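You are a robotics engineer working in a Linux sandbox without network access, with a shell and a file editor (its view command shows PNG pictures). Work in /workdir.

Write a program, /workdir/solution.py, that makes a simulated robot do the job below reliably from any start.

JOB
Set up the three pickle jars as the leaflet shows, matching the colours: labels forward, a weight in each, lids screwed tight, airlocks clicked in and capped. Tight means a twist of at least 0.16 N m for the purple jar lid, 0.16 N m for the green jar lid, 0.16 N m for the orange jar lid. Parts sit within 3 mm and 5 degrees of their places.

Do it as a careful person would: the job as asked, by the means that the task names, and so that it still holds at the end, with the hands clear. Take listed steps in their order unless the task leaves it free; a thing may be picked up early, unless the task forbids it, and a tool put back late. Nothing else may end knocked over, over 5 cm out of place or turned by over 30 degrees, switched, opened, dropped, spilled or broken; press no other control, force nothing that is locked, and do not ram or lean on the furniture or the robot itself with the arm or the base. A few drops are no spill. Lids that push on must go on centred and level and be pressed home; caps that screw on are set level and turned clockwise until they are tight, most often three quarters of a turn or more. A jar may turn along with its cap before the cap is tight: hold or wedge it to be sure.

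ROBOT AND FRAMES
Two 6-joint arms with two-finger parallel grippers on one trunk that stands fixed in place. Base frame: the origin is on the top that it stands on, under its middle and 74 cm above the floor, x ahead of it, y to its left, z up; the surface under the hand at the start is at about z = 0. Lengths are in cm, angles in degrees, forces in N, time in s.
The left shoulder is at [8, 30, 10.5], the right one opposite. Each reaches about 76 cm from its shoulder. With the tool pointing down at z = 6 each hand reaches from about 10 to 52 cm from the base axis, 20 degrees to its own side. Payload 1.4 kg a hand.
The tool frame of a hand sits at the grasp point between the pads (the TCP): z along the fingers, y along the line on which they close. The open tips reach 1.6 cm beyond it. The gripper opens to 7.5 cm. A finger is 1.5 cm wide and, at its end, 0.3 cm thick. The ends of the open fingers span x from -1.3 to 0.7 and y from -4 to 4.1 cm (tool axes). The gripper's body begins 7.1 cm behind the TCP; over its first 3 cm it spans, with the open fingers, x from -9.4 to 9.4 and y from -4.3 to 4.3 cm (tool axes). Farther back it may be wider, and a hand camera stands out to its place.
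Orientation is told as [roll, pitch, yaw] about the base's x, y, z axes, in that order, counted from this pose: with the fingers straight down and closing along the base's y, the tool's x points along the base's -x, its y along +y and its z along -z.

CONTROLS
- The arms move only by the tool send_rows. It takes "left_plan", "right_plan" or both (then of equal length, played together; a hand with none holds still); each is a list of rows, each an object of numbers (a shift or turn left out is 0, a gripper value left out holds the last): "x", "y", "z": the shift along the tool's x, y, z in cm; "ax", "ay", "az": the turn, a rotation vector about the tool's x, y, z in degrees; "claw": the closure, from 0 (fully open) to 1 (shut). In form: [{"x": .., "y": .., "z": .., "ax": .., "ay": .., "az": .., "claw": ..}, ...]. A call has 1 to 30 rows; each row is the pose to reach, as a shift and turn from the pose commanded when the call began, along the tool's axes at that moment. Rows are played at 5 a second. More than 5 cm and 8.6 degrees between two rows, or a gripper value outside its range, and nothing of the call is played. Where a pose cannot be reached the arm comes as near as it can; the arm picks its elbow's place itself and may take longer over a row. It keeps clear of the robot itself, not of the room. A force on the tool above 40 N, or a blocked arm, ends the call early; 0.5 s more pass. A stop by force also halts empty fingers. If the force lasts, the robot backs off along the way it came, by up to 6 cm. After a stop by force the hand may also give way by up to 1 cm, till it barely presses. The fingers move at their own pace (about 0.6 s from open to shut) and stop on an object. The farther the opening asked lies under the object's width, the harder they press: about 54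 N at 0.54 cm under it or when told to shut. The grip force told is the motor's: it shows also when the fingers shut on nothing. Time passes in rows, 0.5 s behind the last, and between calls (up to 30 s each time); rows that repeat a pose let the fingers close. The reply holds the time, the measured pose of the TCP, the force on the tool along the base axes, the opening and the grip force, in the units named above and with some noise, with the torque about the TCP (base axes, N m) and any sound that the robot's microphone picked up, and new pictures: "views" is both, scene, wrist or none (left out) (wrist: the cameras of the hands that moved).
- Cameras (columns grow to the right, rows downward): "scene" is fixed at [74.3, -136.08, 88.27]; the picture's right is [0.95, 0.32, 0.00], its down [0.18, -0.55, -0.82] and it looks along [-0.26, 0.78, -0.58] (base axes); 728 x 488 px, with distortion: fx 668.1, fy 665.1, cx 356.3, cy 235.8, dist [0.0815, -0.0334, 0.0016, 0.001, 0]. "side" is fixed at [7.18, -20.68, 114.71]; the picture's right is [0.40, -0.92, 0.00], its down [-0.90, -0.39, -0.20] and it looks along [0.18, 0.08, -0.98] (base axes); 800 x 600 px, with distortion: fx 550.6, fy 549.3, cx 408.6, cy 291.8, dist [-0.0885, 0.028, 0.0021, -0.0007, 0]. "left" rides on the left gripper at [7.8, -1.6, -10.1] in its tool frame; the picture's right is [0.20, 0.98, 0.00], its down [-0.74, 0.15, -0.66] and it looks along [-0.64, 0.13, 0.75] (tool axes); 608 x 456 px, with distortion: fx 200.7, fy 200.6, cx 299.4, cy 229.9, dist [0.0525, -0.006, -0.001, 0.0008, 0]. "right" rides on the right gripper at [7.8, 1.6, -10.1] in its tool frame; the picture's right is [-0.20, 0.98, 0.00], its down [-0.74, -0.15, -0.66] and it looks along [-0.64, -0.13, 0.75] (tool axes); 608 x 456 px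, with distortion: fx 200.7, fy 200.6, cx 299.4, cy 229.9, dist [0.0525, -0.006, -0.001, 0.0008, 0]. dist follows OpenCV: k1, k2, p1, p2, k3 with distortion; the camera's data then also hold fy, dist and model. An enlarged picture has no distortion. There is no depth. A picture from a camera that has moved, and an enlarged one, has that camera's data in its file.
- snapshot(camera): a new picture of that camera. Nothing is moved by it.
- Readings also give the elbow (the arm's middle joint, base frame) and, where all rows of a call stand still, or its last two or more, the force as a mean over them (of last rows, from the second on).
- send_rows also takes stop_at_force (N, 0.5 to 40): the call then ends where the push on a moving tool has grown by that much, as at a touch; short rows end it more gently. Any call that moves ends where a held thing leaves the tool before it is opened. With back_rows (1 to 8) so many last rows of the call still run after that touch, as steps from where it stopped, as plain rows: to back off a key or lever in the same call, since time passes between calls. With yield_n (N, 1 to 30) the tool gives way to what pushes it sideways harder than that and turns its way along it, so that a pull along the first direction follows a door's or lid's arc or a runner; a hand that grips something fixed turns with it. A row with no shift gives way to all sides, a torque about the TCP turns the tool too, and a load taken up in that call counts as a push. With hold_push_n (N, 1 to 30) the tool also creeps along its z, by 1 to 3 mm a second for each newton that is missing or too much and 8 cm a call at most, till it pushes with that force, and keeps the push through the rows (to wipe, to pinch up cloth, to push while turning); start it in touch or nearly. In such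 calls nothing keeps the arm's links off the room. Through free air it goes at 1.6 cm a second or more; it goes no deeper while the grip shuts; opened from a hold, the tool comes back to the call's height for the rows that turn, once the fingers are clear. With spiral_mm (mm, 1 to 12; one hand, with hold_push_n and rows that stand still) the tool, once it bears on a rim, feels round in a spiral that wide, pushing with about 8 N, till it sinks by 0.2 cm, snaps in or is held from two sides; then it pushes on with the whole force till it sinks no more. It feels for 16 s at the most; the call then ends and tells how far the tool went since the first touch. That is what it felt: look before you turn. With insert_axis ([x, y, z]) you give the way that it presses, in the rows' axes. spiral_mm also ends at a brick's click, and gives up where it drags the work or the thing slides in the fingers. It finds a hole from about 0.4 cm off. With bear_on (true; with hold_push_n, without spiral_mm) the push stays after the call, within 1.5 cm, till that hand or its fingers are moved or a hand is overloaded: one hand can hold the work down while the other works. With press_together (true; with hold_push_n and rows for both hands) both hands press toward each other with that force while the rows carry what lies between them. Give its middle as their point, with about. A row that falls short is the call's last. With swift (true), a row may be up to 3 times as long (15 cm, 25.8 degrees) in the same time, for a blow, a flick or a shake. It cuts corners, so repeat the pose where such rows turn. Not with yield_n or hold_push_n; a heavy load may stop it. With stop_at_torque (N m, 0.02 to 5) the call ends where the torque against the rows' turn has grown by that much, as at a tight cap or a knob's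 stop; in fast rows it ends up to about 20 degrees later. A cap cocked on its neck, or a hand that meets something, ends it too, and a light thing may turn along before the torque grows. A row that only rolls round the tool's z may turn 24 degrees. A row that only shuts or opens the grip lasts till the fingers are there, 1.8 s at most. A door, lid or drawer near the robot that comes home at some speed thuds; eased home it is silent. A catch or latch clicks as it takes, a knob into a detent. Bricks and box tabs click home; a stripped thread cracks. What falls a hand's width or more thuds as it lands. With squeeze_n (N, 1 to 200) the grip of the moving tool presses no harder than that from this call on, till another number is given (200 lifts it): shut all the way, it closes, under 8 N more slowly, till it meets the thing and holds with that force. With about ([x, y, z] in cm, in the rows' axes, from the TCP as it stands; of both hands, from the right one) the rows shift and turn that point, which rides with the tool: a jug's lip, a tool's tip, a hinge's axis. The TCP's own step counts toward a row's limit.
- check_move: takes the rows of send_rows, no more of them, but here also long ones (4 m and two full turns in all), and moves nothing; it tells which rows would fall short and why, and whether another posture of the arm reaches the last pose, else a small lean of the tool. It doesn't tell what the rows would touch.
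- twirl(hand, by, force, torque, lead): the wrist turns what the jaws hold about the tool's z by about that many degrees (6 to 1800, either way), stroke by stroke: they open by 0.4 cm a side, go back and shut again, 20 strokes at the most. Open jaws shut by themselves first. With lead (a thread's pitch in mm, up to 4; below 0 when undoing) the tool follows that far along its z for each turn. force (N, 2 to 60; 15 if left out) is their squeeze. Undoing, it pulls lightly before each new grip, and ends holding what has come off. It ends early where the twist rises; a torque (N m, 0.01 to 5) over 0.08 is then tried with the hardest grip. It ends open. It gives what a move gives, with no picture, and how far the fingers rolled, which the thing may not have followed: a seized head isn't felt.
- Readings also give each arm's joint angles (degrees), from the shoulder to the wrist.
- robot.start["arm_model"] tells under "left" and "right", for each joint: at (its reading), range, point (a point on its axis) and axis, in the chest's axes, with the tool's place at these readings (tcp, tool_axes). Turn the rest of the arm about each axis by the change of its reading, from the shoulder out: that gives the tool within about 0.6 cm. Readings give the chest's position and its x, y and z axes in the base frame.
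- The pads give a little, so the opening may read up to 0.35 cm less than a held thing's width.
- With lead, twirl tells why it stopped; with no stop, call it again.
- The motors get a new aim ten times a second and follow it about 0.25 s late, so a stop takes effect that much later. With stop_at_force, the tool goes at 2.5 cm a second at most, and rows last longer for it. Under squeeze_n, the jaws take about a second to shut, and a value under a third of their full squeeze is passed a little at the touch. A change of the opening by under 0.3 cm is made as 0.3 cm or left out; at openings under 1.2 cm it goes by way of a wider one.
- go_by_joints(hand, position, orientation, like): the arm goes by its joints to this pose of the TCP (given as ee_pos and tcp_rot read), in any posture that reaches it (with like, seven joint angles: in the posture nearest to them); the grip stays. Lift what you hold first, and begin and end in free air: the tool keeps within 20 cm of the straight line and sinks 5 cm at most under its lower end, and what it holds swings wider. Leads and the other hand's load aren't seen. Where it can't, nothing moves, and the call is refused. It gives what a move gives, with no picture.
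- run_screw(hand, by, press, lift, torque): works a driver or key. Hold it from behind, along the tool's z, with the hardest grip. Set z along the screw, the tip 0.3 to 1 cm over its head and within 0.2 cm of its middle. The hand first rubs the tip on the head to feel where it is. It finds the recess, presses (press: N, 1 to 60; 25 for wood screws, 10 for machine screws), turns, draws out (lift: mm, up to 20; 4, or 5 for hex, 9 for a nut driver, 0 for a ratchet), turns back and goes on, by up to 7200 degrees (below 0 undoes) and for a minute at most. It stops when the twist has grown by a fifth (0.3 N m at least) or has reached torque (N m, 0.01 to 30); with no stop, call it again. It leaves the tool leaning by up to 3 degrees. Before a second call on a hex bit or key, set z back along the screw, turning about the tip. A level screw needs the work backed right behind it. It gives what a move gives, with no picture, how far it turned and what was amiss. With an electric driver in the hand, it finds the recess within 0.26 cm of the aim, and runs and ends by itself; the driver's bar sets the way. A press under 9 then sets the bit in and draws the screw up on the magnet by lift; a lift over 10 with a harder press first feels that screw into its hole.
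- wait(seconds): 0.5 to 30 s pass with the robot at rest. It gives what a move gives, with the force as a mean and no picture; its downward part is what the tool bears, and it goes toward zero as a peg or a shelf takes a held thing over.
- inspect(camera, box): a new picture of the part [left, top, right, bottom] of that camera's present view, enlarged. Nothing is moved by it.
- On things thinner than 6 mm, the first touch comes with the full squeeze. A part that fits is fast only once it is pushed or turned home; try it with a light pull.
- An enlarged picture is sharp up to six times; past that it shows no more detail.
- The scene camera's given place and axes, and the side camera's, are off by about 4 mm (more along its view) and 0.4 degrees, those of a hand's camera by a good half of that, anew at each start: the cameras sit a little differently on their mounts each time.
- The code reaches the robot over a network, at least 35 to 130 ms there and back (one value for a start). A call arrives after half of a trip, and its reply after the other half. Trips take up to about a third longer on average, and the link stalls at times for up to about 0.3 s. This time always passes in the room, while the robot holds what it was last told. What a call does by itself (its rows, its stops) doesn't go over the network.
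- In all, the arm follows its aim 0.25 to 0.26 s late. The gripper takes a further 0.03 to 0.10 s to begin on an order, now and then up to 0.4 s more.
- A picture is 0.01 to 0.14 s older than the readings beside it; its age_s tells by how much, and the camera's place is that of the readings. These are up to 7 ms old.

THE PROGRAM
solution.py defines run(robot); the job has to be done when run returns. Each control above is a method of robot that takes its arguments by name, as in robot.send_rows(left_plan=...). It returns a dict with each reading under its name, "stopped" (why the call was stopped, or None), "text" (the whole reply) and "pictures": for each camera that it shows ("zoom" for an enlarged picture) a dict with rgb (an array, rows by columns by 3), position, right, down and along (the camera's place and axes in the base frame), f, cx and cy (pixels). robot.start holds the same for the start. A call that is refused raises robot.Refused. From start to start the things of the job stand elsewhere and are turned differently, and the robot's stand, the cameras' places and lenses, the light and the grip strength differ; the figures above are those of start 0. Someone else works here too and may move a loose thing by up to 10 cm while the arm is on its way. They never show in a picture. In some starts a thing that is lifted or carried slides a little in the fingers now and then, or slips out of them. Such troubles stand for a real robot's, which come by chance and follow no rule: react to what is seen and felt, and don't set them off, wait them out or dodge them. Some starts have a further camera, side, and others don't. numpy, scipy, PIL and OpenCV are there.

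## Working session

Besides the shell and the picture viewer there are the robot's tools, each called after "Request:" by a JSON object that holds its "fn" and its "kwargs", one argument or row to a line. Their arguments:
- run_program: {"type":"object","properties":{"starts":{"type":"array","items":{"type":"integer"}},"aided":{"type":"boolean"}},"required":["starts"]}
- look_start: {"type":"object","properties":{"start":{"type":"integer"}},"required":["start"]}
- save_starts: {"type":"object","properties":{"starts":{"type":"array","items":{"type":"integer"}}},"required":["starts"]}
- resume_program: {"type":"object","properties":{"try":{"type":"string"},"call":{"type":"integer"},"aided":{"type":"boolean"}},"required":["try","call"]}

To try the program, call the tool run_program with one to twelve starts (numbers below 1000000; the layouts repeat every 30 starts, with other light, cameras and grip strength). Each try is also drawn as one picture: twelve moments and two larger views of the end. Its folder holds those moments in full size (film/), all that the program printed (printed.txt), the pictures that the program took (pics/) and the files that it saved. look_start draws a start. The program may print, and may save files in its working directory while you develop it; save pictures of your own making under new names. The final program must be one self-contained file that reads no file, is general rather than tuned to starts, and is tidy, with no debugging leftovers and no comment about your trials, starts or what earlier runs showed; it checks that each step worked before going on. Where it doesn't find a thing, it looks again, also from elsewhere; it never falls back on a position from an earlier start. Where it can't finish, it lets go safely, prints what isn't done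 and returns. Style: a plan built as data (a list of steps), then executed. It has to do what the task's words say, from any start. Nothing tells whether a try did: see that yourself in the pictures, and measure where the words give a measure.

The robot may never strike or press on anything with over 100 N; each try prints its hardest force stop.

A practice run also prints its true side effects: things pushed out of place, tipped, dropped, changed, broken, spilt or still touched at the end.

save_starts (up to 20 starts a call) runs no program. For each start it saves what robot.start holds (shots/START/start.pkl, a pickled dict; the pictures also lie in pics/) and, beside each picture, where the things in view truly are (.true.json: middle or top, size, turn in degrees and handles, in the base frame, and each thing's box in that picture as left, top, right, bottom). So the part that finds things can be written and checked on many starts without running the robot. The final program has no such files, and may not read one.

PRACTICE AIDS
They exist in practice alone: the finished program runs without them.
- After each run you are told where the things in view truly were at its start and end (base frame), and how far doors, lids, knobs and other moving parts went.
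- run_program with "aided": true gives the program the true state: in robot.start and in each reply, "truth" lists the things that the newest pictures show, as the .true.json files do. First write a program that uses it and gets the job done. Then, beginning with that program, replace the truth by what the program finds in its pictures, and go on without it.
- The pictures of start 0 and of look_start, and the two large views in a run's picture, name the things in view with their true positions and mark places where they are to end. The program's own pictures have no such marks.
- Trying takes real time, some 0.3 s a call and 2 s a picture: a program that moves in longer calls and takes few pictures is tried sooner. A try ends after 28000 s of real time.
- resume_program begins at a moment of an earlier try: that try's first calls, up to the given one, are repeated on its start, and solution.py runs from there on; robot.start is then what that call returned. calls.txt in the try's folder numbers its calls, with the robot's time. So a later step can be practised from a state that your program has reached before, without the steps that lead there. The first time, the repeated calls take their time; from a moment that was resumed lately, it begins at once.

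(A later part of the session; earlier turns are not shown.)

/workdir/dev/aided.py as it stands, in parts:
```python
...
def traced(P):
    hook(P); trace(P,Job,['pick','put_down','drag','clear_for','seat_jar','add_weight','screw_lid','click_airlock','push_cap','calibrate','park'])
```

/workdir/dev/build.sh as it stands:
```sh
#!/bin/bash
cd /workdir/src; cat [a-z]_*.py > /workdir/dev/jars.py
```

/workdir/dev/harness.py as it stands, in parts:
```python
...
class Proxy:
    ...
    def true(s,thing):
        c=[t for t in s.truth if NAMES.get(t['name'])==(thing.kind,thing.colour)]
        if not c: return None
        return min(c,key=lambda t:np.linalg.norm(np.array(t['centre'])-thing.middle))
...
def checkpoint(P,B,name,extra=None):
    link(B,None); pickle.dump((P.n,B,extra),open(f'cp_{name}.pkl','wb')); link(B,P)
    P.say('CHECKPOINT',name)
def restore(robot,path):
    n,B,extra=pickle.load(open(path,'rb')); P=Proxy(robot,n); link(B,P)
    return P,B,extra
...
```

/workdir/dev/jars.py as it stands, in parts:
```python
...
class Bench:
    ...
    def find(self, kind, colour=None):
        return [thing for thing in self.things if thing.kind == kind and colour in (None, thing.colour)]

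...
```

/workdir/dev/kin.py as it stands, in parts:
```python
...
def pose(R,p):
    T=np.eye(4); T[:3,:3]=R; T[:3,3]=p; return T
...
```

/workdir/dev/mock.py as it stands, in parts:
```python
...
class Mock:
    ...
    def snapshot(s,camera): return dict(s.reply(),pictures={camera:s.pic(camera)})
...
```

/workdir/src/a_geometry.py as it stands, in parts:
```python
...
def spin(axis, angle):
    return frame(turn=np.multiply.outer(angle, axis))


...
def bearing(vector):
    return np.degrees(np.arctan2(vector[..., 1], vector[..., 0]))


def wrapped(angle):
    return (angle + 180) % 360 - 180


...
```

```bash
cd /workdir && cat src/j_handling.py src/k_job.py; cat dev/harness.py dev/aided.py dev/survey_dev.py; cat solution.py
```

```text
# ---------------------------------------------------------------- taking things up and bringing them somewhere

SQUEEZE = {'jar': 50, 'weight': 40, 'lid': 40, 'airlock': 40, 'cap': 20, 'stand': 40}


class Handler(Finder):
    def __init__(self, robot):
        super().__init__(robot)
        self.under_way = []  # things for which others are being cleared away
        self.stand_place = None  # where the stand stood, if it has been moved

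    def rests(self, thing, others):
        """Poses, by spot and yaw, amid the things and so on the table, at the spots where a thing has room."""
        amid = cv2.convexHull(np.float32([other.middle[:2] for other in self.things] + [base[:2] for base in BASES.values()]))
        spots = np.array([spot for spot in grid(np.arange(8, 70, 4), np.arange(-72, 72, 4))
                          if cv2.pointPolygonTest(amid, tuple(spot), True) > 0])
        poses = resting(thing, spots, np.arange(0, 360, 30.0))
        room = room_round(thing, poses, ROBOT_SOLIDS + solids_of(others))
        return poses[np.argsort(-room.max(1))[:max(12, (room.max(1) > 3.5).sum())]]

    def next_move(self, thing, goals, extras, others):
        """The next move that brings a thing nearer to one of the goals among these other things, or None."""
        solids = {arm: self.solids(arm, others) for arm in self.arms.values()}
        return cheapest_move(thing, goals, extras, self.rests(thing, others), solids)

    def bring(self, thing, goals, extras=0.0):
        """Take a thing up so that it can go to one of the goals. Returns the move that has begun."""
        for _ in range(20):
            move = self.next_move(thing, goals, extras, self.besides(thing))
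            if move is None:
                self.get_at(thing, goals, extras)
            elif self.pick(thing, move):
                if move.final:
                    return move
                self.put_down(move)
        raise Trouble(f'the {thing} could not be taken up')

    def approach(self, arm, thing, hover, opening):
        """Go to a pose over a thing and measure it. Returns its pose, or None if it is not where it was."""
        self.engage(arm)
        arm.set_opening(opening)
        self.travel(arm, hover)
        before = thing.pose @ frame(thing.shape.middle * Z)
        seen = self.measure(arm, thing)
        if seen is None:
            self.look_for(thing)
            return None
        change = between(before, thing.pose @ frame(thing.shape.middle * Z))
        return seen if norm(change[:3]) < 1.0 and norm(change[3:]) < 6 else None

    def pick(self, thing, move):
        """Take a thing and lift it. False if that has to be planned anew."""
        arm, rise = move.arm, RISE[thing.kind] * Z
        thing.pose = move.start
        seen = self.approach(arm, thing, moved(move.tools[0], rise), OPENING[thing.kind])
        if seen is None:
            return False
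        arm.settle(moved(seen @ move.grasp, rise), 0.2)
        seen = self.measure(arm, thing, 0.4)
        if seen is None:
            return False
        arm.settle(moved(seen @ move.grasp, 0.5 * Z), 0.4)
        arm.settle(seen @ move.grasp, 0.15)
        arm.shut(SQUEEZE[thing.kind])
        if abs(arm.opening - thing.shape.grip_width + 0.1) > 0.4:
            arm.set_opening(OPENING[thing.kind])
            arm.withdraw(rise)
            return False
        arm.held, arm.hold = thing, np.linalg.inv(arm.tool) @ seen
        arm.hold[1, 3] -= place(arm.hold @ frame(thing.shape.grip_z * Z))[1]
        arm.withdraw(3 * Z)
        self.check_grip(arm)
        return True

    def check_grip(self, arm):
        if arm.opening < arm.held.shape.grip_width - 0.7:
            raise Trouble(f'the {arm.held} has slipped out of the fingers')
        self.measure_held(arm)

    def lower(self, arm, pose, height, tolerance=0.06):
        """Bring the held thing to a height over a pose close by."""
        arm.settle(moved(pose @ np.linalg.inv(arm.hold), height * Z), tolerance)

    def let_go(self, arm, way):
        thing = arm.held
        thing.pose, arm.held = arm.load, None
        arm.set_opening(min(OPENING[thing.kind], thing.shape.grip_width + (0.6 if thing.kind == 'weight' else 1.6)))
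        arm.withdraw(way)

    def put_down(self, move):
        arm, thing = move.arm, move.arm.held
        self.travel(arm, moved(move.tools[1], 3 * Z))
        self.check_grip(arm)
        self.lower(arm, move.end, 0.5, 0.25)
        arm.press(2)
        self.let_go(arm, RISE[thing.kind] * Z)
        thing.pose = move.end
        self.measure(arm, thing)

    def get_at(self, thing, goals, extras):
        """Drag a thing that cannot be taken up where it lies, or clear away something that is in the way."""
        ends = np.array([thing.middle, place(goals[0])])
        near = sorted((other for other in self.besides(thing, *self.under_way) if other.loose),
                      key=lambda other: min(solid.distance(ends).min() for solid in other.solids()))
        for away in [[]] + [[other] for other in near[:5]] + [near[:count] for count in (2, 3, 5, len(near))]:
            others = self.besides(thing, *away)
            action = (away and self.next_move(thing, goals, extras, others)
                      or cheapest_drag(thing, {arm: self.solids(arm, others) for arm in self.arms.values()}))
            if action:
                return self.clear_for(thing, action, away) if away else self.drag(thing, action)
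        raise Trouble(f'the {thing} is out of reach')

    def clear_for(self, thing, action, blockers):
        """Set aside the one of the blockers that is most in the way of an action."""
        arm, tools = action.arm, action.tools
        needed = np.concatenate([carried(tools, hand_balls(arm.hand, FULLY_OPEN)), arm_balls(arm.hand, backward(arm.hand, tools))], 1)
        needed = np.vstack([*needed, as_balls(thing.points())])
        blocker = min(blockers, key=lambda other: clearance(needed, other.solids(), 20))
        rests = self.rests(blocker, self.besides(blocker)).reshape(-1, 4, 4)
        gaps = np.array([clearance(needed, blocker.solids(rest), 6) for rest in rests])
        if blocker.kind == 'stand' and self.stand_place is None:
            self.stand_place = blocker.pose
        self.under_way.append(thing)
        try:
            extras = np.where(gaps < 2, np.inf, 6 - gaps + 0.03 * norm(place(rests) - blocker.middle))
            self.put_down(self.bring(blocker, rests, extras))
        finally:
            self.under_way.pop()

    def drag(self, thing, drag):
        arm = drag.arm
        seen = self.approach(arm, thing, drag.tools[1], 0)
        if seen is None:
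            return
        hook = moved(drag.hook, thing.middle * [1, 1, 0] + (place(seen) - place(thing.pose)))
        arm.settle(moved(hook, 1.2 * Z), 0.25)
        arm.press(2)
        arm.move(moved(arm.tool, drag.pull), 0.3, **arm.pushing(2))
        arm.withdraw(4 * Z)
        thing.pose = moved(thing.pose, drag.gain)
        if self.measure(arm, thing, 1.5) is None:
            self.look_for(thing)


# ---------------------------------------------------------------- the job

class Job(Handler):
    def seat(self, kind, colour, rack=None):
        rack = self.calibration.rack() if rack is None else rack
        return rack @ frame([self.pockets[colour], 0, SHAPES[kind].seat])

    def fitted(self, kind, colour):
        return next((thing for thing in self.find(kind) if thing.pocket == colour), None)

    def entries(self, thing, colour):
        """The poses from which a part goes into its seat."""
        return likenesses(thing, moved(self.seat(thing.kind, colour), (thing.shape.entry + 0.5) * Z))

    def order(self):
        """The pockets, beginning with the one that the others would stand in front of."""
        return sorted(COLOURS, key=lambda colour: -min(norm(place(self.seat('jar', colour)) - base) for base in BASES.values()))

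    def in_its_turn(self, thing, colour):
        """The other things as they will stand when a part's turn comes."""
        turns = list(itertools.product(PARTS, self.order()))
        before = turns[:turns.index((thing.kind, colour))]
        return ([Thing(kind, pocket, self.seat(kind, pocket), pocket) for kind, pocket in before]
                + [other for other in self.besides(thing) if (other.kind, other.colour) not in before
                   and other.kind not in PARTS[:PARTS.index(thing.kind)]])

    def lay_out(self):
        """Fetch the parts that would be hard to reach once the jars stand in the rack."""
        for thing in sorted((thing for thing in self.things if thing.kind in PARTS and thing.loose),
                            key=lambda thing: min(norm(thing.middle - base) for base in BASES.values())):
            colour = thing.colour or self.order()[-1]
            solids = {arm: self.solids(arm, self.in_its_turn(thing, colour)) for arm in self.arms.values()}
            if taking_cost(thing, solids) < 5:
                continue
            rests = self.rests(thing, self.besides(thing))
            parking = {arm: grasp_costs(arm, thing, rests.reshape(-1, 4, 4), solids[arm]) for arm in solids}
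            ending = {arm: grasp_costs(arm, thing, self.entries(thing, colour), solids[arm]) for arm in solids}
            self.put_down(self.bring(thing, rests.reshape(-1, 4, 4), onward_costs(thing, rests, parking, ending)))

    def fetch(self, kind, colour):
        """Bring a part over its seat. Returns the arm, and the seat as that arm has to aim at it."""
        parts = [thing for thing in self.find(kind) if thing.loose and thing.colour in (None, colour)]
        thing = min(parts, key=lambda thing: taking_cost(thing, {
            arm: self.solids(arm, self.besides(thing)) for arm in self.arms.values()}))
        move = self.bring(thing, self.entries(thing, colour))
        arm, in_rack = move.arm, np.linalg.inv(self.calibration.rack()) @ moved(move.end, -(thing.shape.entry + 0.5) * Z)
        self.travel(arm, moved(move.tools[1], 1.5 * Z))
        for _ in range(2):
            self.check_grip(arm)
            rack = self.sight_rack(arm)
            seat = (self.calibration.rack() if rack is None else rack) @ in_rack
            if kind in ('airlock', 'cap'):
                lid = self.measure(arm, self.fitted('lid', colour), 0.4)
                if lid is not None:
                    seat = moved(seat, place(lid) - place(seat) + (thing.shape.seat - SHAPES['lid'].seat) * Z)
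            self.lower(arm, seat, thing.shape.entry + 0.6)
        return arm, seat

    def leave(self, arm, colour, way):
        thing = arm.held
        self.let_go(arm, way)
        thing.pose, thing.pocket = self.seat(thing.kind, colour), colour

    def seat_jar(self, colour):
        arm, seat = self.fetch('jar', colour)
        self.lower(arm, seat, 0.5, 0.2)
        arm.press(3)
        self.leave(arm, colour, 7 * Z)

    def add_weight(self, colour):
        arm, seat = self.fetch('weight', colour)
        self.lower(arm, seat, 0.5, 0.15)
        arm.press(1.5)
        self.leave(arm, colour, 5 * Z)

    def stroke(self, arm, lid, point):
        """The tool poses of the longest clockwise turn about a point on the lid."""
        azimuths = bearing(point - BASES[arm.hand]) + np.arange(60, -61, -5)
        strokes = []
        for tilt in (20, 25, 15, 30, 35, 40, 45):
            tools = frame(point) @ facing(azimuths, tilt) @ frame(-Z)
            easy = hardship(arm, tools, FULLY_OPEN, self.solids(arm, self.besides(lid))) < 3
            strokes += [np.array(list(run)) for fine, run in itertools.groupby(tools, lambda _, flags=iter(easy): next(flags)) if fine]
        return max(strokes, key=lambda tools: min(len(tools), 19))

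    def screw_lid(self, colour):
        arm, seat = self.fetch('lid', colour)
        lid = arm.held
        self.lower(arm, seat, 1.1, 0.15)
        arm.press(3)
        lid.pose, arm.held = arm.load, None
        point = place(seat) + (lid.shape.grip_z + 0.8) * Z
        total, stops = 0, 0
        for _ in range(30):
            arm.set_opening(7.2)
            tools = self.stroke(arm, lid, point - min(0.8, total / 900) * Z)
            arm.follow(leg(arm, arm.tool, tools[0]))
            arm.settle(tools[0], 0.15)
            arm.shut(30)
            start = arm.tool
            stopped = arm.follow(turned(start, np.outer(-5 * np.arange(1, len(tools)), Z), point), stop_at_torque=0.3, **arm.pushing(3))
            angle = norm(between(start, arm.tool)[3:])
            total += angle
            if stopped and angle < 5:
                break
        arm.held, arm.hold = lid, np.linalg.inv(arm.tool) @ lid.pose
        self.leave(arm, colour, 4 * Z)

    def click_airlock(self, colour):
        arm, seat = self.fetch('airlock', colour)
        self.lower(arm, seat, 1.1)
        arm.press(28, 15)
        self.leave(arm, colour, 7 * Z)

    def push_cap(self, colour):
        arm, seat = self.fetch('cap', colour)
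        self.lower(arm, seat, 1.4)
        arm.press(28, 15)
        self.leave(arm, colour, 4 * Z)
import sys, os, time, pickle, numpy as np, cv2
sys.path.insert(0,'/workdir/dev')
import jars as J, dbg
from PIL import Image
np.set_printoptions(precision=2,suppress=True,linewidth=220)
cv2.setNumThreads(1)
NAMES={'jar of cabbage':('jar','purple'),'jar of beans':('jar','green'),'jar of carrots':('jar','orange'),'pickle weight':('weight',None),'airlock cap':('cap',None),'leaflet':('leaflet',None),'airlock stand':('stand',None)}
for c in J.COLOURS: NAMES[c+' jar lid']=('lid',c); NAMES[c+' airlock']=('airlock',c)
def from_truth(t):
    k,c=NAMES[t['name']]; x,y,z=t['centre']
    if k=='airlock':
        T=J.frame([x,y,z],t['yaw']*J.Z)@J.spin(J.Y,t['tilt'])@J.spin(J.Z,180)@J.frame(-3.35*J.Z)
    else: T=J.frame([x,y,t['foot_top_z'][0]],t['yaw']*J.Z)
    return J.Thing(k,c,T)
class Proxy:
    def __init__(s,robot,n=0):
        s.robot=robot; s.start=robot.start; s.Refused=robot.Refused; s.n=n; s.truth=robot.start.get('truth') or []; s.log=open('log.txt','a'); s.last=None; s.all=list(s.truth)
    def say(s,*a):
        print(f'[{s.n}]',*a,file=s.log,flush=True)
    def __getattr__(s,name):
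        f=getattr(s.robot,name)
        def call(**kw):
            r=f(**kw); s.n+=1; s.last=r
            if r.get('pictures') and r.get('truth'): s.truth=r['truth']; s.all=s.truth+[t for t in s.all if not any(u['name']==t['name'] and (np.linalg.norm(np.subtract(u['centre'],t['centre']))<1 or t['name'] not in('pickle weight','airlock cap')) for u in s.truth)]
            extra=[l for l in r['text'].split('\n') if l and not l.startswith(('t:','left_','right_','chest','right joints allow','left joints allow','truth'))]
            if name not in('snapshot','inspect'):
                h='left' if 'left_plan' in kw or kw.get('hand')=='left' else 'right'
                o={k:(v if not k.endswith('plan') else len(v)) for k,v in kw.items()}
                s.say(name,o,'t',r.get('t'),'pos',r.get(h+'_ee_pos'),'F',r.get(h+'_mean force') or r.get(h+'_contact_force'),'T',r.get(h+'_ft_torque'),'w',r.get(h+'_grip_width'),r.get(h+'_finger_force'),*(['STOP',r['stopped']] if r['stopped'] else []),*extra)
            return r
        return call
    def true(s,thing):
        c=[t for t in s.truth if NAMES.get(t['name'])==(thing.kind,thing.colour)]
        if not c: return None
        return min(c,key=lambda t:np.linalg.norm(np.array(t['centre'])-thing.middle))
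def hook(P,save_views=True):
    of=J.fit
    os.makedirs('fits',exist_ok=True); cnt=[0]
    def fit(view,thing,start,freedom,reaches=(20,10,5,3)):
        f=of(view,thing,start,freedom,reaches)
        t=P.true(thing); cnt[0]+=1
        mid=J.place(f.pose)+f.pose[:3,2]*{'jar':4.7,'weight':1.225}.get(thing.kind,thing.shape.middle)
        P.say('  fit',thing,'q %.2f'%f.quality,'vis %.2f'%f.in_sight,'moved',J.between(start,f.pose),'at',mid,'lean %.1f'%J.lean(f.pose),*(['err',mid-t['centre'],'tilt',t['tilt'],'yaw',t['yaw'],'%.1f'%J.bearing(f.pose[:3,2 if thing.kind=='airlock' else 0])] if t else []))
        if save_views:
            im=dbg.draw(view,thing,start,k=1,col=(255,0,0)); im=dbg.draw(view,thing,f.pose,im,k=1)
            Image.fromarray(im).save(f'fits/{P.n:04d}_{cnt[0]:03d}_{thing.kind}.jpg',quality=90)
            v=J.View.__new__(J.View); v.__dict__.update(view.__dict__); v.image=np.clip(view.image,0,255).round().astype(np.uint8)
            pickle.dump((v,thing,start,freedom,reaches,t),open(f'fits/{P.n:04d}_{cnt[0]:03d}_{thing.kind}.pkl','wb'))
        return f
    J.fit=fit
def link(B,P):
    B.robot=P
    for a in [*B.arms.values(),*getattr(B,'cameras',[])]: a.robot=P
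def checkpoint(P,B,name,extra=None):
    link(B,None); pickle.dump((P.n,B,extra),open(f'cp_{name}.pkl','wb')); link(B,P)
    P.say('CHECKPOINT',name)
def restore(robot,path):
    n,B,extra=pickle.load(open(path,'rb')); P=Proxy(robot,n); link(B,P)
    return P,B,extra
def trace(P,cls,names):
    for name in names:
        def wrap(f,name):
            def g(s,*a,**k):
                def short(x):
                    if isinstance(x,J.Thing): return f'{x}@{x.middle}'
                    if isinstance(x,J.Arm): return x.hand
                    if isinstance(x,J.FixedCamera): return x.name
                    if isinstance(x,np.ndarray) and x.shape==(4,4): return str(J.place(x))
                    if isinstance(x,J.Move): return f'Move({x.arm.hand} cost {x.cost:.1f} {"final" if x.final else "via"} to {J.place(x.end)} tilts {180-J.lean(x.tools)})'
                    if isinstance(x,J.Drag): return f'Drag({x.arm.hand} cost {x.cost:.1f} gain {x.gain} tilt {180-J.lean(x.hook):.0f})'
                    if isinstance(x,np.ndarray): return f'arr{x.shape}' if x.size>3 else str(x)
                    if isinstance(x,list): return str([short(y) for y in x])
                    return str(x)
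                P.say('==',name,*map(short,a))
                try: return f(s,*a,**k)
                except J.Trouble as e: P.say('!!',name,e); raise
            g.__name__=name
            return g
        setattr(cls,name,wrap(getattr(cls,name),name))
from harness import *
from jars import *
import common
class AidedJob(Job):
    def look_for(s,thing):
        P=s.robot; P.snapshot(camera='side'); t=P.true(thing)
        P.say('LOOK FOR',thing,t)
        if t: thing.pose=moved(from_truth(t).pose,np.array([0.5,0,0]))
    def leave(s,arm,colour,way):
        thing=arm.held; arm.look(); s.robot.say('TRUE before',s.robot.true(thing),'believed',place(arm.load))
        super().leave(arm,colour,way); arm.look(); s.robot.say('TRUE after',s.robot.true(thing))
def traced(P):
    hook(P); trace(P,Job,['pick','put_down','drag','clear_for','seat_jar','add_weight','screw_lid','click_airlock','push_cap','calibrate','park'])
from harness import *
from jars import *
import jars
def hook_locate(P):
    os.makedirs('locs',exist_ok=True); ol=jars.locate; cnt=[0]
    def locate(view,thing,poses,count,apart):
        f=ol(view,thing,poses,count,apart); cnt[0]+=1
        if f:
            mid=place(f.pose@frame(thing.shape.middle*Z))
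            ts=[t for t in P.all if t['name'] in NAMES]; t=min(ts,key=lambda t:norm(np.array(t['centre'][:2])-mid[:2])) if ts else None
            d=norm(np.array(t['centre'][:2])-mid[:2]) if t else 99
            P.say('  locate',thing,'q %.2f vis %.2f'%(f.quality,f.in_sight),np.array(f.by_piece),'at',mid,'lean %.0f'%lean(f.pose),'| true:',t['name'] if d<4 else '-','%.1f'%d)
            if thing.kind in PARTS:
                im=dbg.draw(view,thing,f.pose,k=1); Image.fromarray(im).resize((400,300)).save(f'locs/{P.n:04d}_{cnt[0]:03d}_{thing.kind}.jpg',quality=88)
                fn=f'locs/{P.n:04d}.pkl'
                if not os.path.exists(fn):
                    v=View.__new__(View); v.__dict__.update(view.__dict__); v.image=np.clip(view.image,0,255).round().astype(np.uint8)
                    pickle.dump((v,thing.colour,place(poses).mean(0),t if d<4 else None),open(fn,'wb'))
        return f
    jars.locate=locate
def report(P,B):
    out=[]; used=set()
    for th in B.things:
        c=[t for t in P.all if NAMES.get(t['name'])==(th.kind,th.colour)]
        if not c: continue
        t=min(c,key=lambda t:norm(np.array(t['centre'])-th.middle)); T=from_truth(t)
        e=(th.middle-T.middle); line=f'{th} err {e}'
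        bad=norm(e[:2])>1.6
        if th.kind=='jar':
            k=int(np.argmax(th.labels)); yaw=wrapped(bearing((th.pose@spin(Z,90*k))[:3,0])-t['yaw']); line+=f' labels {th.labels} yaw err {yaw:.0f}'; bad|=abs(yaw)>8 and np.sort(th.labels)[-1]-np.sort(th.labels)[-2]>0.5
        if th.kind=='airlock':
            a=np.degrees(np.arccos(np.clip(th.pose[:3,2]@T.pose[:3,2],-1,1))); line+=f' axis err {a:.0f}'; bad|=a>12
        P.say(line,'BAD' if bad else '')
        if bad: out.append(line)
    print('calls',P.n,'pockets',B.pockets,'rack',B.calibration.state[-3:],'stand',len(B.find('stand')),'BAD',out)
import sys; sys.path.insert(0,'/workdir/dev')
from survey_dev import *
def run(robot):
    P=Proxy(robot); hook_locate(P); trace(P,Job,['seek_large','seek_parts','identify','park','calibrate','align','read_rack']); B=Job(P)
    try: B.survey()
    except Trouble as e: print('TROUBLE',e)
    report(P,B); checkpoint(P,B,'survey')
```

```bash
cd /workdir; cat dev/mockjob.py dev/mock.py dev/prop.py dev/lg.sh dev/common.py
```

```text
import sys,time; sys.path.insert(0,'/workdir/dev')
from harness import *
from jars import *
import mock, common
def true_things(i):
    th=[]
    for t in common.truth(i):
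        x=from_truth(t)
        if not any(o.kind==x.kind and o.colour==x.colour and norm(o.middle-x.middle)<1 for o in th): th.append(x)
    return th
class MockJob(Job):
    verbose=True
    def say(s,*a):
        if s.verbose: print(*a,flush=True)
    def measure(s,arm,thing,doubt=1.0): return thing.pose
    def measure_held(s,arm): return True
    def sight_rack(s,arm): return s.calibration.rack()
    def review(s): pass
    def pick(s,thing,move):
        move.arm.shut=lambda f,a=move.arm: a.set_opening(thing.shape.grip_width)
        s.say('   pick',thing,move.arm.hand,'cost %.1f'%move.cost,'final' if move.final else 'via',thing.middle,'->',place(move.end),'tilts',180-lean(move.tools)); s.picks+=1; s.worst=max(s.worst,move.cost)
        return super().pick(thing,move)
    def drag(s,thing,drag):
        s.say('   drag',thing,drag.arm.hand,'cost %.1f'%drag.cost,thing.middle,drag.gain); s.drags+=1
        return super().drag(thing,drag)
    def clear_for(s,thing,action,blockers):
        s.say('   clear for',thing,[str(b) for b in blockers]); s.clears+=1
        return super().clear_for(thing,action,blockers)
    def screw_home(s,*a): pass
def setup(i,rack,extra=()):
    R=mock.Mock(i); B=MockJob(R); B.picks=B.drags=B.clears=B.worst=0
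    B.things=true_things(i)+list(extra); B.calibration.state[-3:]=rack; B.things.append(Thing('rack',None,B.calibration.rack()))
    B.fence_in(); return R,B
if __name__=='__main__':
    R,B=setup(0,[40.6,-23.7,-45],[Thing('stand',None,frame([65.5,-41,0],-45*Z))])
    t=time.time(); B.engage(B.arms['right']); B.lay_out(); print('laid out',time.time()-t)
    for f in (B.seat_jar,B.add_weight,B.screw_lid,B.click_airlock,B.push_cap):
        for c in B.order(): print(f.__name__,c,R.calls,round(time.time()-t)); f(c)
import numpy as np, copy, jars as J, common
from scipy.spatial.transform import Rotation
class Mock:
    class Refused(Exception): pass
    def __init__(s,i):
        s.start=common.load(i); s.T={h:J.read_pose(s.start,h) for h in J.BASES}; s.w={h:7.5 for h in J.BASES}; s.rows=0; s.calls=0
        s.mount={h:np.linalg.inv(s.T[h])@J.camera_pose(s.start['pictures'][h]) for h in J.BASES}
    def reply(s):
        r={'stopped':None,'text':'','t':s.rows/5+s.calls/2}
        for h,T in s.T.items():
            r[h+'_ee_pos']=T[:3,3].round(2).tolist(); r[h+'_tcp_rot']=Rotation.from_matrix((T@J.FINGERS_DOWN)[:3,:3]).as_euler('xyz',degrees=True).round(1).tolist()
            r[h+'_grip_width']=s.w[h]; r[h+'_contact_force']=[0,0,0]
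        return r
    def send_rows(s,**kw):
        s.calls+=1
        for h in J.BASES:
            rows=kw.get(h+'_plan')
            if rows:
                assert len(rows)<=30
                v=np.array([[0]*6]+[[r.get(k,0) for k in J.ROW_KEYS] for r in rows]); Ts=s.T[h]@J.frame(v[:,:3],v[:,3:])
                d=J.between(Ts[:-1],Ts[1:]); assert J.norm(d[:,:3]).max()<=5 and J.norm(d[:,3:]).max()<=8.6,d
                s.T[h]=Ts[-1]; s.rows+=len(rows)
                if 'claw' in rows[-1]: s.w[h]=7.5*(1-rows[-1]['claw'])
        return s.reply()
    def pic(s,cam):
        p=dict(s.start['pictures'][cam])
        if cam in s.T:
            C=s.T[cam]@s.mount[cam]; p.update(position=C[:3,3],right=C[:3,0],down=C[:3,1],along=C[:3,2])
        return p
    def snapshot(s,camera): return dict(s.reply(),pictures={camera:s.pic(camera)})
    def inspect(s,camera,box): return dict(s.reply(),pictures={'zoom':s.pic(camera)})
import sys; sys.path.insert(0,'/workdir/dev')
from mockjob import *
import json
def arm_screens(st):
    out=[]
    for h in BASES:
        T=read_pose(st,h); q=backward(h,T); L=links(h,q)
        out+=[apply(L[0],rings((4,-3),(4,UPPER_ARM+3))),apply(L[1],rings((3.5,-3),(3.5,FOREARM+3))),apply(T,rings((3.2,-9),(3.2,-24))-[4.4,0,0]),apply(L[2],grid((-9,3),(-3,3),(-2,10))),apply(T,grid((-9.8,0.5),(-4.4,4.4),(-7.2,-9.3))),*[apply(T,f) for f in finger_points(7.5)],BASES[h]*[1,1,0]+rings((5,0),(5,14))]
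    return out+[rings((4.5,0),(4.5,6))]
def fixed(i,cam):
    st=common.load(i); p=st['pictures'][cam]; return View(p,camera_pose(p),white_balance(p['rgb']),arm_screens(st))
def spots(step):
    g=np.pad(grid(np.arange(-8,95,step),np.arange(-110,80,step)),((0,0),(0,1)))
    return g[np.min([norm(g-b*[1,1,0]) for b in BASES.values()],0)<86]
def one(i):
    th=true_things(i); L=[t for t in th if t.kind=='leaflet']; S=[t for t in th if t.kind=='stand']; line=f'{i:2d}'; out={}
    for cam in('scene','side'):
        v=fixed(i,cam); t0=time.time(); rack=Thing('rack',None,np.eye(4))
        f=locate(v,rack,spread(stances('rack'),spots(2)),5,3); rack.pose=f.pose
        line+=f' | {cam} rack q{f.quality:.2f} {f.in_sight:.1f} {place(f.pose)[:2].round(1)} {bearing(f.pose[:3,0])%180:.0f}'
        out[cam]=f
        v.screens.append(rack.points())
        g=locate(v,Thing('stand',None,np.eye(4)),spread(stances('stand'),spots(1.5)),4,2.5); out[cam,'stand']=g
        if g: line+=f' stand q{g.quality:.2f} {g.in_sight:.1f} '+(f'{norm((place(g.pose)-place(S[0].pose))[:2]):.1f}' if S else str(place(g.pose)[:2].round()))
        poses=spread(stances('leaflet'),spots(3)); to=place(rack.pose)-place(poses)
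        poses=poses[(np.abs(norm(to)-40)<20)&((unit(to)*poses[:,:3,1]).sum(1)<-0.75)]
        g=locate(v,Thing('leaflet',None,np.eye(4)),poses,8,5); out[cam,'leaflet']=g
        if g: line+=f' leaf q{g.quality:.2f} {g.in_sight:.1f} '+(f'{between(L[0].pose,g.pose)[[0,1,5]].round()}' if L else str(place(g.pose)[:2].round()))
    print(line,flush=True); return out
if __name__=='__main__':
    import multiprocessing as mp
    r=mp.Pool(2).map(one,range(40),1); pickle.dump(r,open('/workdir/dev/big.pkl','wb'))
#!/bin/bash
sed -E "s/'name': //; s/'size': [^]]*], //; s/stops so far.*//; s/'insert_axis': [^]]*],?//; s/'(right|left)_plan': /n/; s/send_rows //; s/ believed None//" /workdir/runs/$1*/log.txt | cut -c1-${2:-300}
import pickle, json, numpy as np, glob, cv2
def load(i): return pickle.load(open(f'/workdir/shots/{i}/start.pkl','rb'))
def truth(i):
    th={}
    for f in glob.glob(f'/workdir/shots/{i}/pics/*.true.json'):
        for t in json.load(open(f))['things']:
            th[(t['name'],tuple(t['centre']))]=t
    return list(th.values())
def project(p,P):
    P=np.asarray(P,float); d=P-np.asarray(p['position'])
    x=d@np.asarray(p['right']); y=d@np.asarray(p['down']); z=d@np.asarray(p['along'])
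    x=x/z;y=y/z
    if 'dist' in p:
        k1,k2,p1,p2,k3=p['dist']; r2=x*x+y*y
        g=1+k1*r2+k2*r2*r2+k3*r2**3
        x,y=x*g+2*p1*x*y+p2*(r2+2*x*x), y*g+p1*(r2+2*y*y)+2*p2*x*y
    return np.stack([p['f']*x+p['cx'],p.get('fy',p['f'])*y+p['cy']],-1)
def topdown(p,z=0,x0=-15,x1=95,y0=-85,y1=45,res=5):
    xs=np.arange(x1,x0,-1/res); ys=np.arange(y1,y0,-1/res)
    X,Y=np.meshgrid(xs,ys,indexing='ij')
    uv=project(p,np.stack([X,Y,np.full_like(X,z)],-1)).astype(np.float32)
    return cv2.remap(p['rgb'],uv[...,0],uv[...,1],cv2.INTER_CUBIC)
from PIL import Image
def P(run,name): return pickle.load(open(f'/workdir/runs/{run}/{name}.pkl','rb'))
def plane_view(p,origin,ax,ay,xr,yr,res=20,grid=1.0):
    origin,ax,ay=map(np.asarray,(origin,ax,ay))
    xs=np.arange(xr[0],xr[1],1/res); ys=np.arange(yr[1],yr[0],-1/res)
    Xg,Yg=np.meshgrid(xs,ys)
    uv=project(p,origin+Xg[...,None]*ax+Yg[...,None]*ay).astype(np.float32)
    im=cv2.remap(p['rgb'],uv[...,0],uv[...,1],cv2.INTER_CUBIC).copy()
    if grid:
        ov=im.copy()
        for x in np.arange(np.ceil(xr[0]),xr[1],grid):
            u=int(round((x-xr[0])*res)); cv2.line(ov,(u,0),(u,im.shape[0]),(255,0,0) if x%5==0 else (0,160,255),1)
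            if x%2==0: cv2.putText(im,'%g'%x,(u+2,12),0,0.4,(255,255,0),1); cv2.putText(ov,'%g'%x,(u+2,12),0,0.4,(255,255,0),1)
        for y in np.arange(np.ceil(yr[0]),yr[1],grid):
            v=int(round((yr[1]-y)*res)); cv2.line(ov,(0,v),(im.shape[1],v),(255,0,0) if y%5==0 else (0,160,255),1)
            if y%2==0: cv2.putText(im,'%g'%y,(2,v-2),0,0.4,(255,255,0),1); cv2.putText(ov,'%g'%y,(2,v-2),0,0.4,(255,255,0),1)
        im=cv2.addWeighted(im,0.6,ov,0.4,0)
    return im
def save(im,f='/tmp/a.png'): Image.fromarray(im).save(f)
def gam(im,g=0.55): return (255*(im/255.)**g).astype(np.uint8)
```

View /workdir/start0/pics/000_side.png

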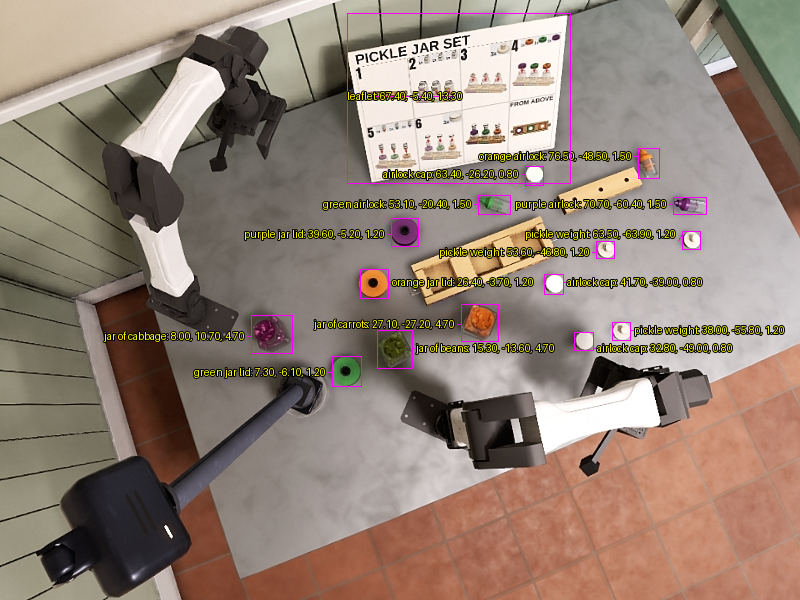

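```bash
cd /workdir && ls runs && ls runs/017_start0 && grep -n "err" runs/017_start0/log.txt | tail -20
```

```text
003_start0
004_start0
005_start0
005_start30
006_start0
006_start18
007_start0
008_start0
009_start0
010_start0
011_start0
012_start0
013_start0
014_start0
015_start0
016_start0
017_start0
017_start19
calls.txt
cp_survey.pkl
film
film.png
locs
log.txt
pics
printed.txt
solution.py
145:[74] leaflet err [ 0.32 -0.36  0.07] 
146:[74] stand err [ 0.85  0.06 -0.  ] 
147:[74] purple lid err [ 0.91  0.01 -0.08] 
148:[74] purple airlock err [ 0.59 -0.19 -0.02] axis err 2 
149:[74] green jar err [ 1.03  0.33 -0.18] labels [0. 0. 0. 0.] yaw err -0 
150:[74] orange lid err [ 0.99  0.08 -0.06] 
151:[74] orange jar err [ 0.9   0.22 -0.13] labels [0. 0. 0. 0.] yaw err -91 
152:[74] green lid err [ 1.11  0.23 -0.05] 
153:[74] green airlock err [ 0.79 -0.05 -0.04] axis err 3 
154:[74] orange airlock err [ 0.68 -0.23 -0.02] axis err 1 
155:[74] cap err [ 0.7  -0.14  0.02] 
156:[74] weight err [ 0.73 -0.06 -0.02] 
157:[74] weight err [ 0.67 -0.11 -0.01] 
158:[74] weight err [ 0.75  0.07 -0.03] 
159:[74] cap err [ 0.83 -0.08 -0.  ] 
160:[74] cap err [0.82 0.01 0.  ] 
161:[74] purple jar err [ 1.18  0.08 -0.05] labels [-1.    0.    0.   -0.13] yaw err -2 
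```

```bash
cd /workdir && dev/build.sh && cat > solution.py <<'E'
import sys; sys.path.insert(0,'/workdir/dev')
from aided import *
def run(robot):
    P,B,_=restore(robot,'/workdir/runs/017_start0/cp_survey.pkl'); B.__class__=AidedJob; traced(P)
    P.snapshot(camera='side')
    for j in B.find('jar'):
        t=P.true(j); k=round(wrapped(t['yaw']-bearing(j.pose[:3,0]))/90); j.pose=j.pose@spin(Z,90*k)
    for f in (B.seat_jar,B.add_weight,B.screw_lid,B.click_airlock,B.push_cap):
        f('green'); checkpoint(P,B,f.__name__)
E
```

```text
(no output)
```

Request:
{"fn": "resume_program", "kwargs": {
  "try": "017_start0",
  "call": 74,
  "aided": true
}}

```text
start 0: the program crashed; ended at 163 s after 78 calls; force stops 0; side effects: pj lid beans is still touched; picture: runs/018_start0/film.png
truly, at the start (base frame, cm): jar of cabbage middle [8.0, 10.7, 4.7], turned 140.0 degrees; pickle weight middle [53.6, -46.8, 1.2], turned 169.0 degrees; airlock cap middle [63.4, -26.2, 0.8], turned 118.0 degrees; jar of beans middle [15.3, -13.6, 4.7], turned 51.0 degrees; pickle weight middle [38.0, -55.8, 1.2], turned -143.0 degrees; airlock cap middle [41.7, -39.0, 0.8], turned -31.0 degrees; jar of carrots middle [27.1, -27.2, 4.7], turned -179.0 degrees; pickle weight middle [63.5, -63.9, 1.2], turned 16.0 degrees; airlock cap middle [32.8, -49.0, 0.8], turned 42.0 degrees; purple jar lid middle [39.6, -5.2, 1.2], turned -95.0 degrees; purple airlock middle [70.7, -60.4, 1.5], turned -75.0 degrees; green jar lid middle [7.3, -6.1, 1.2], turned -118.0 degrees; green airlock middle [53.1, -20.4, 1.5], turned -85.0 degrees; orange jar lid middle [26.4, -3.7, 1.2], turned -146.0 degrees; orange airlock middle [76.5, -48.5, 1.5], turned -142.0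 degrees; leaflet middle [67.4, -5.4, 13.3], turned -55.0 degrees
truly, at the end (base frame, cm): jar of cabbage middle [8.0, 10.7, 4.7], turned 140.0 degrees; pickle weight middle [53.6, -46.8, 1.2], turned 169.0 degrees; airlock cap middle [63.4, -26.2, 0.8], turned 118.0 degrees; jar of beans middle [40.3, -23.4, 5.5], turned -44.0 degrees; pickle weight middle [40.3, -23.4, 8.4], turned -97.0 degrees; airlock cap middle [41.7, -39.0, 0.8], turned -31.0 degrees; jar of carrots middle [27.1, -27.2, 4.7], turned -179.0 degrees; pickle weight middle [63.5, -63.9, 1.2], turned 16.0 degrees; airlock cap middle [32.8, -49.0, 0.8], turned 42.0 degrees; purple jar lid middle [39.6, -5.2, 1.2], turned -95.0 degrees; purple airlock middle [70.7, -60.4, 1.5], turned -75.0 degrees; green jar lid middle [7.2, -6.0, 4.0], turned -118.0 degrees; green airlock middle [53.1, -20.4, 1.5], turned -85.0 degrees; orange jar lid middle [26.4, -3.7, 1.2], turned -146.0 degrees; orange airlock middle [76.5, -48.5, 1.5], turned -142.0 degrees
Traceback (most recent call last):
  File "solution.py", line 9, in run
    f('green'); checkpoint(P,B,f.__name__)
    ~^^^^^^^^^
  File "/workdir/dev/harness.py", line 75, in g
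    try: return f(s,*a,**k)
                ~^^^^^^^^^^
  File "/workdir/dev/jars.py", line 1765, in screw_lid
    arm, seat = self.fetch('lid', colour)
                ~~~~~~~~~~^^^^^^^^^^^^^^^
  File "/workdir/dev/jars.py", line 1725, in fetch
    self.travel(arm, moved(move.tools[1], 1.5 * Z))
    ~~~~~~~~~~~^^^^^^^^^^^^^^^^^^^^^^^^^^^^^^^^^^^^
  File "/workdir/dev/jars.py", line 1255, in travel
    raise Trouble(f'the {arm.hand} arm has no clear way')
jars.Trouble: the right arm has no clear way
```

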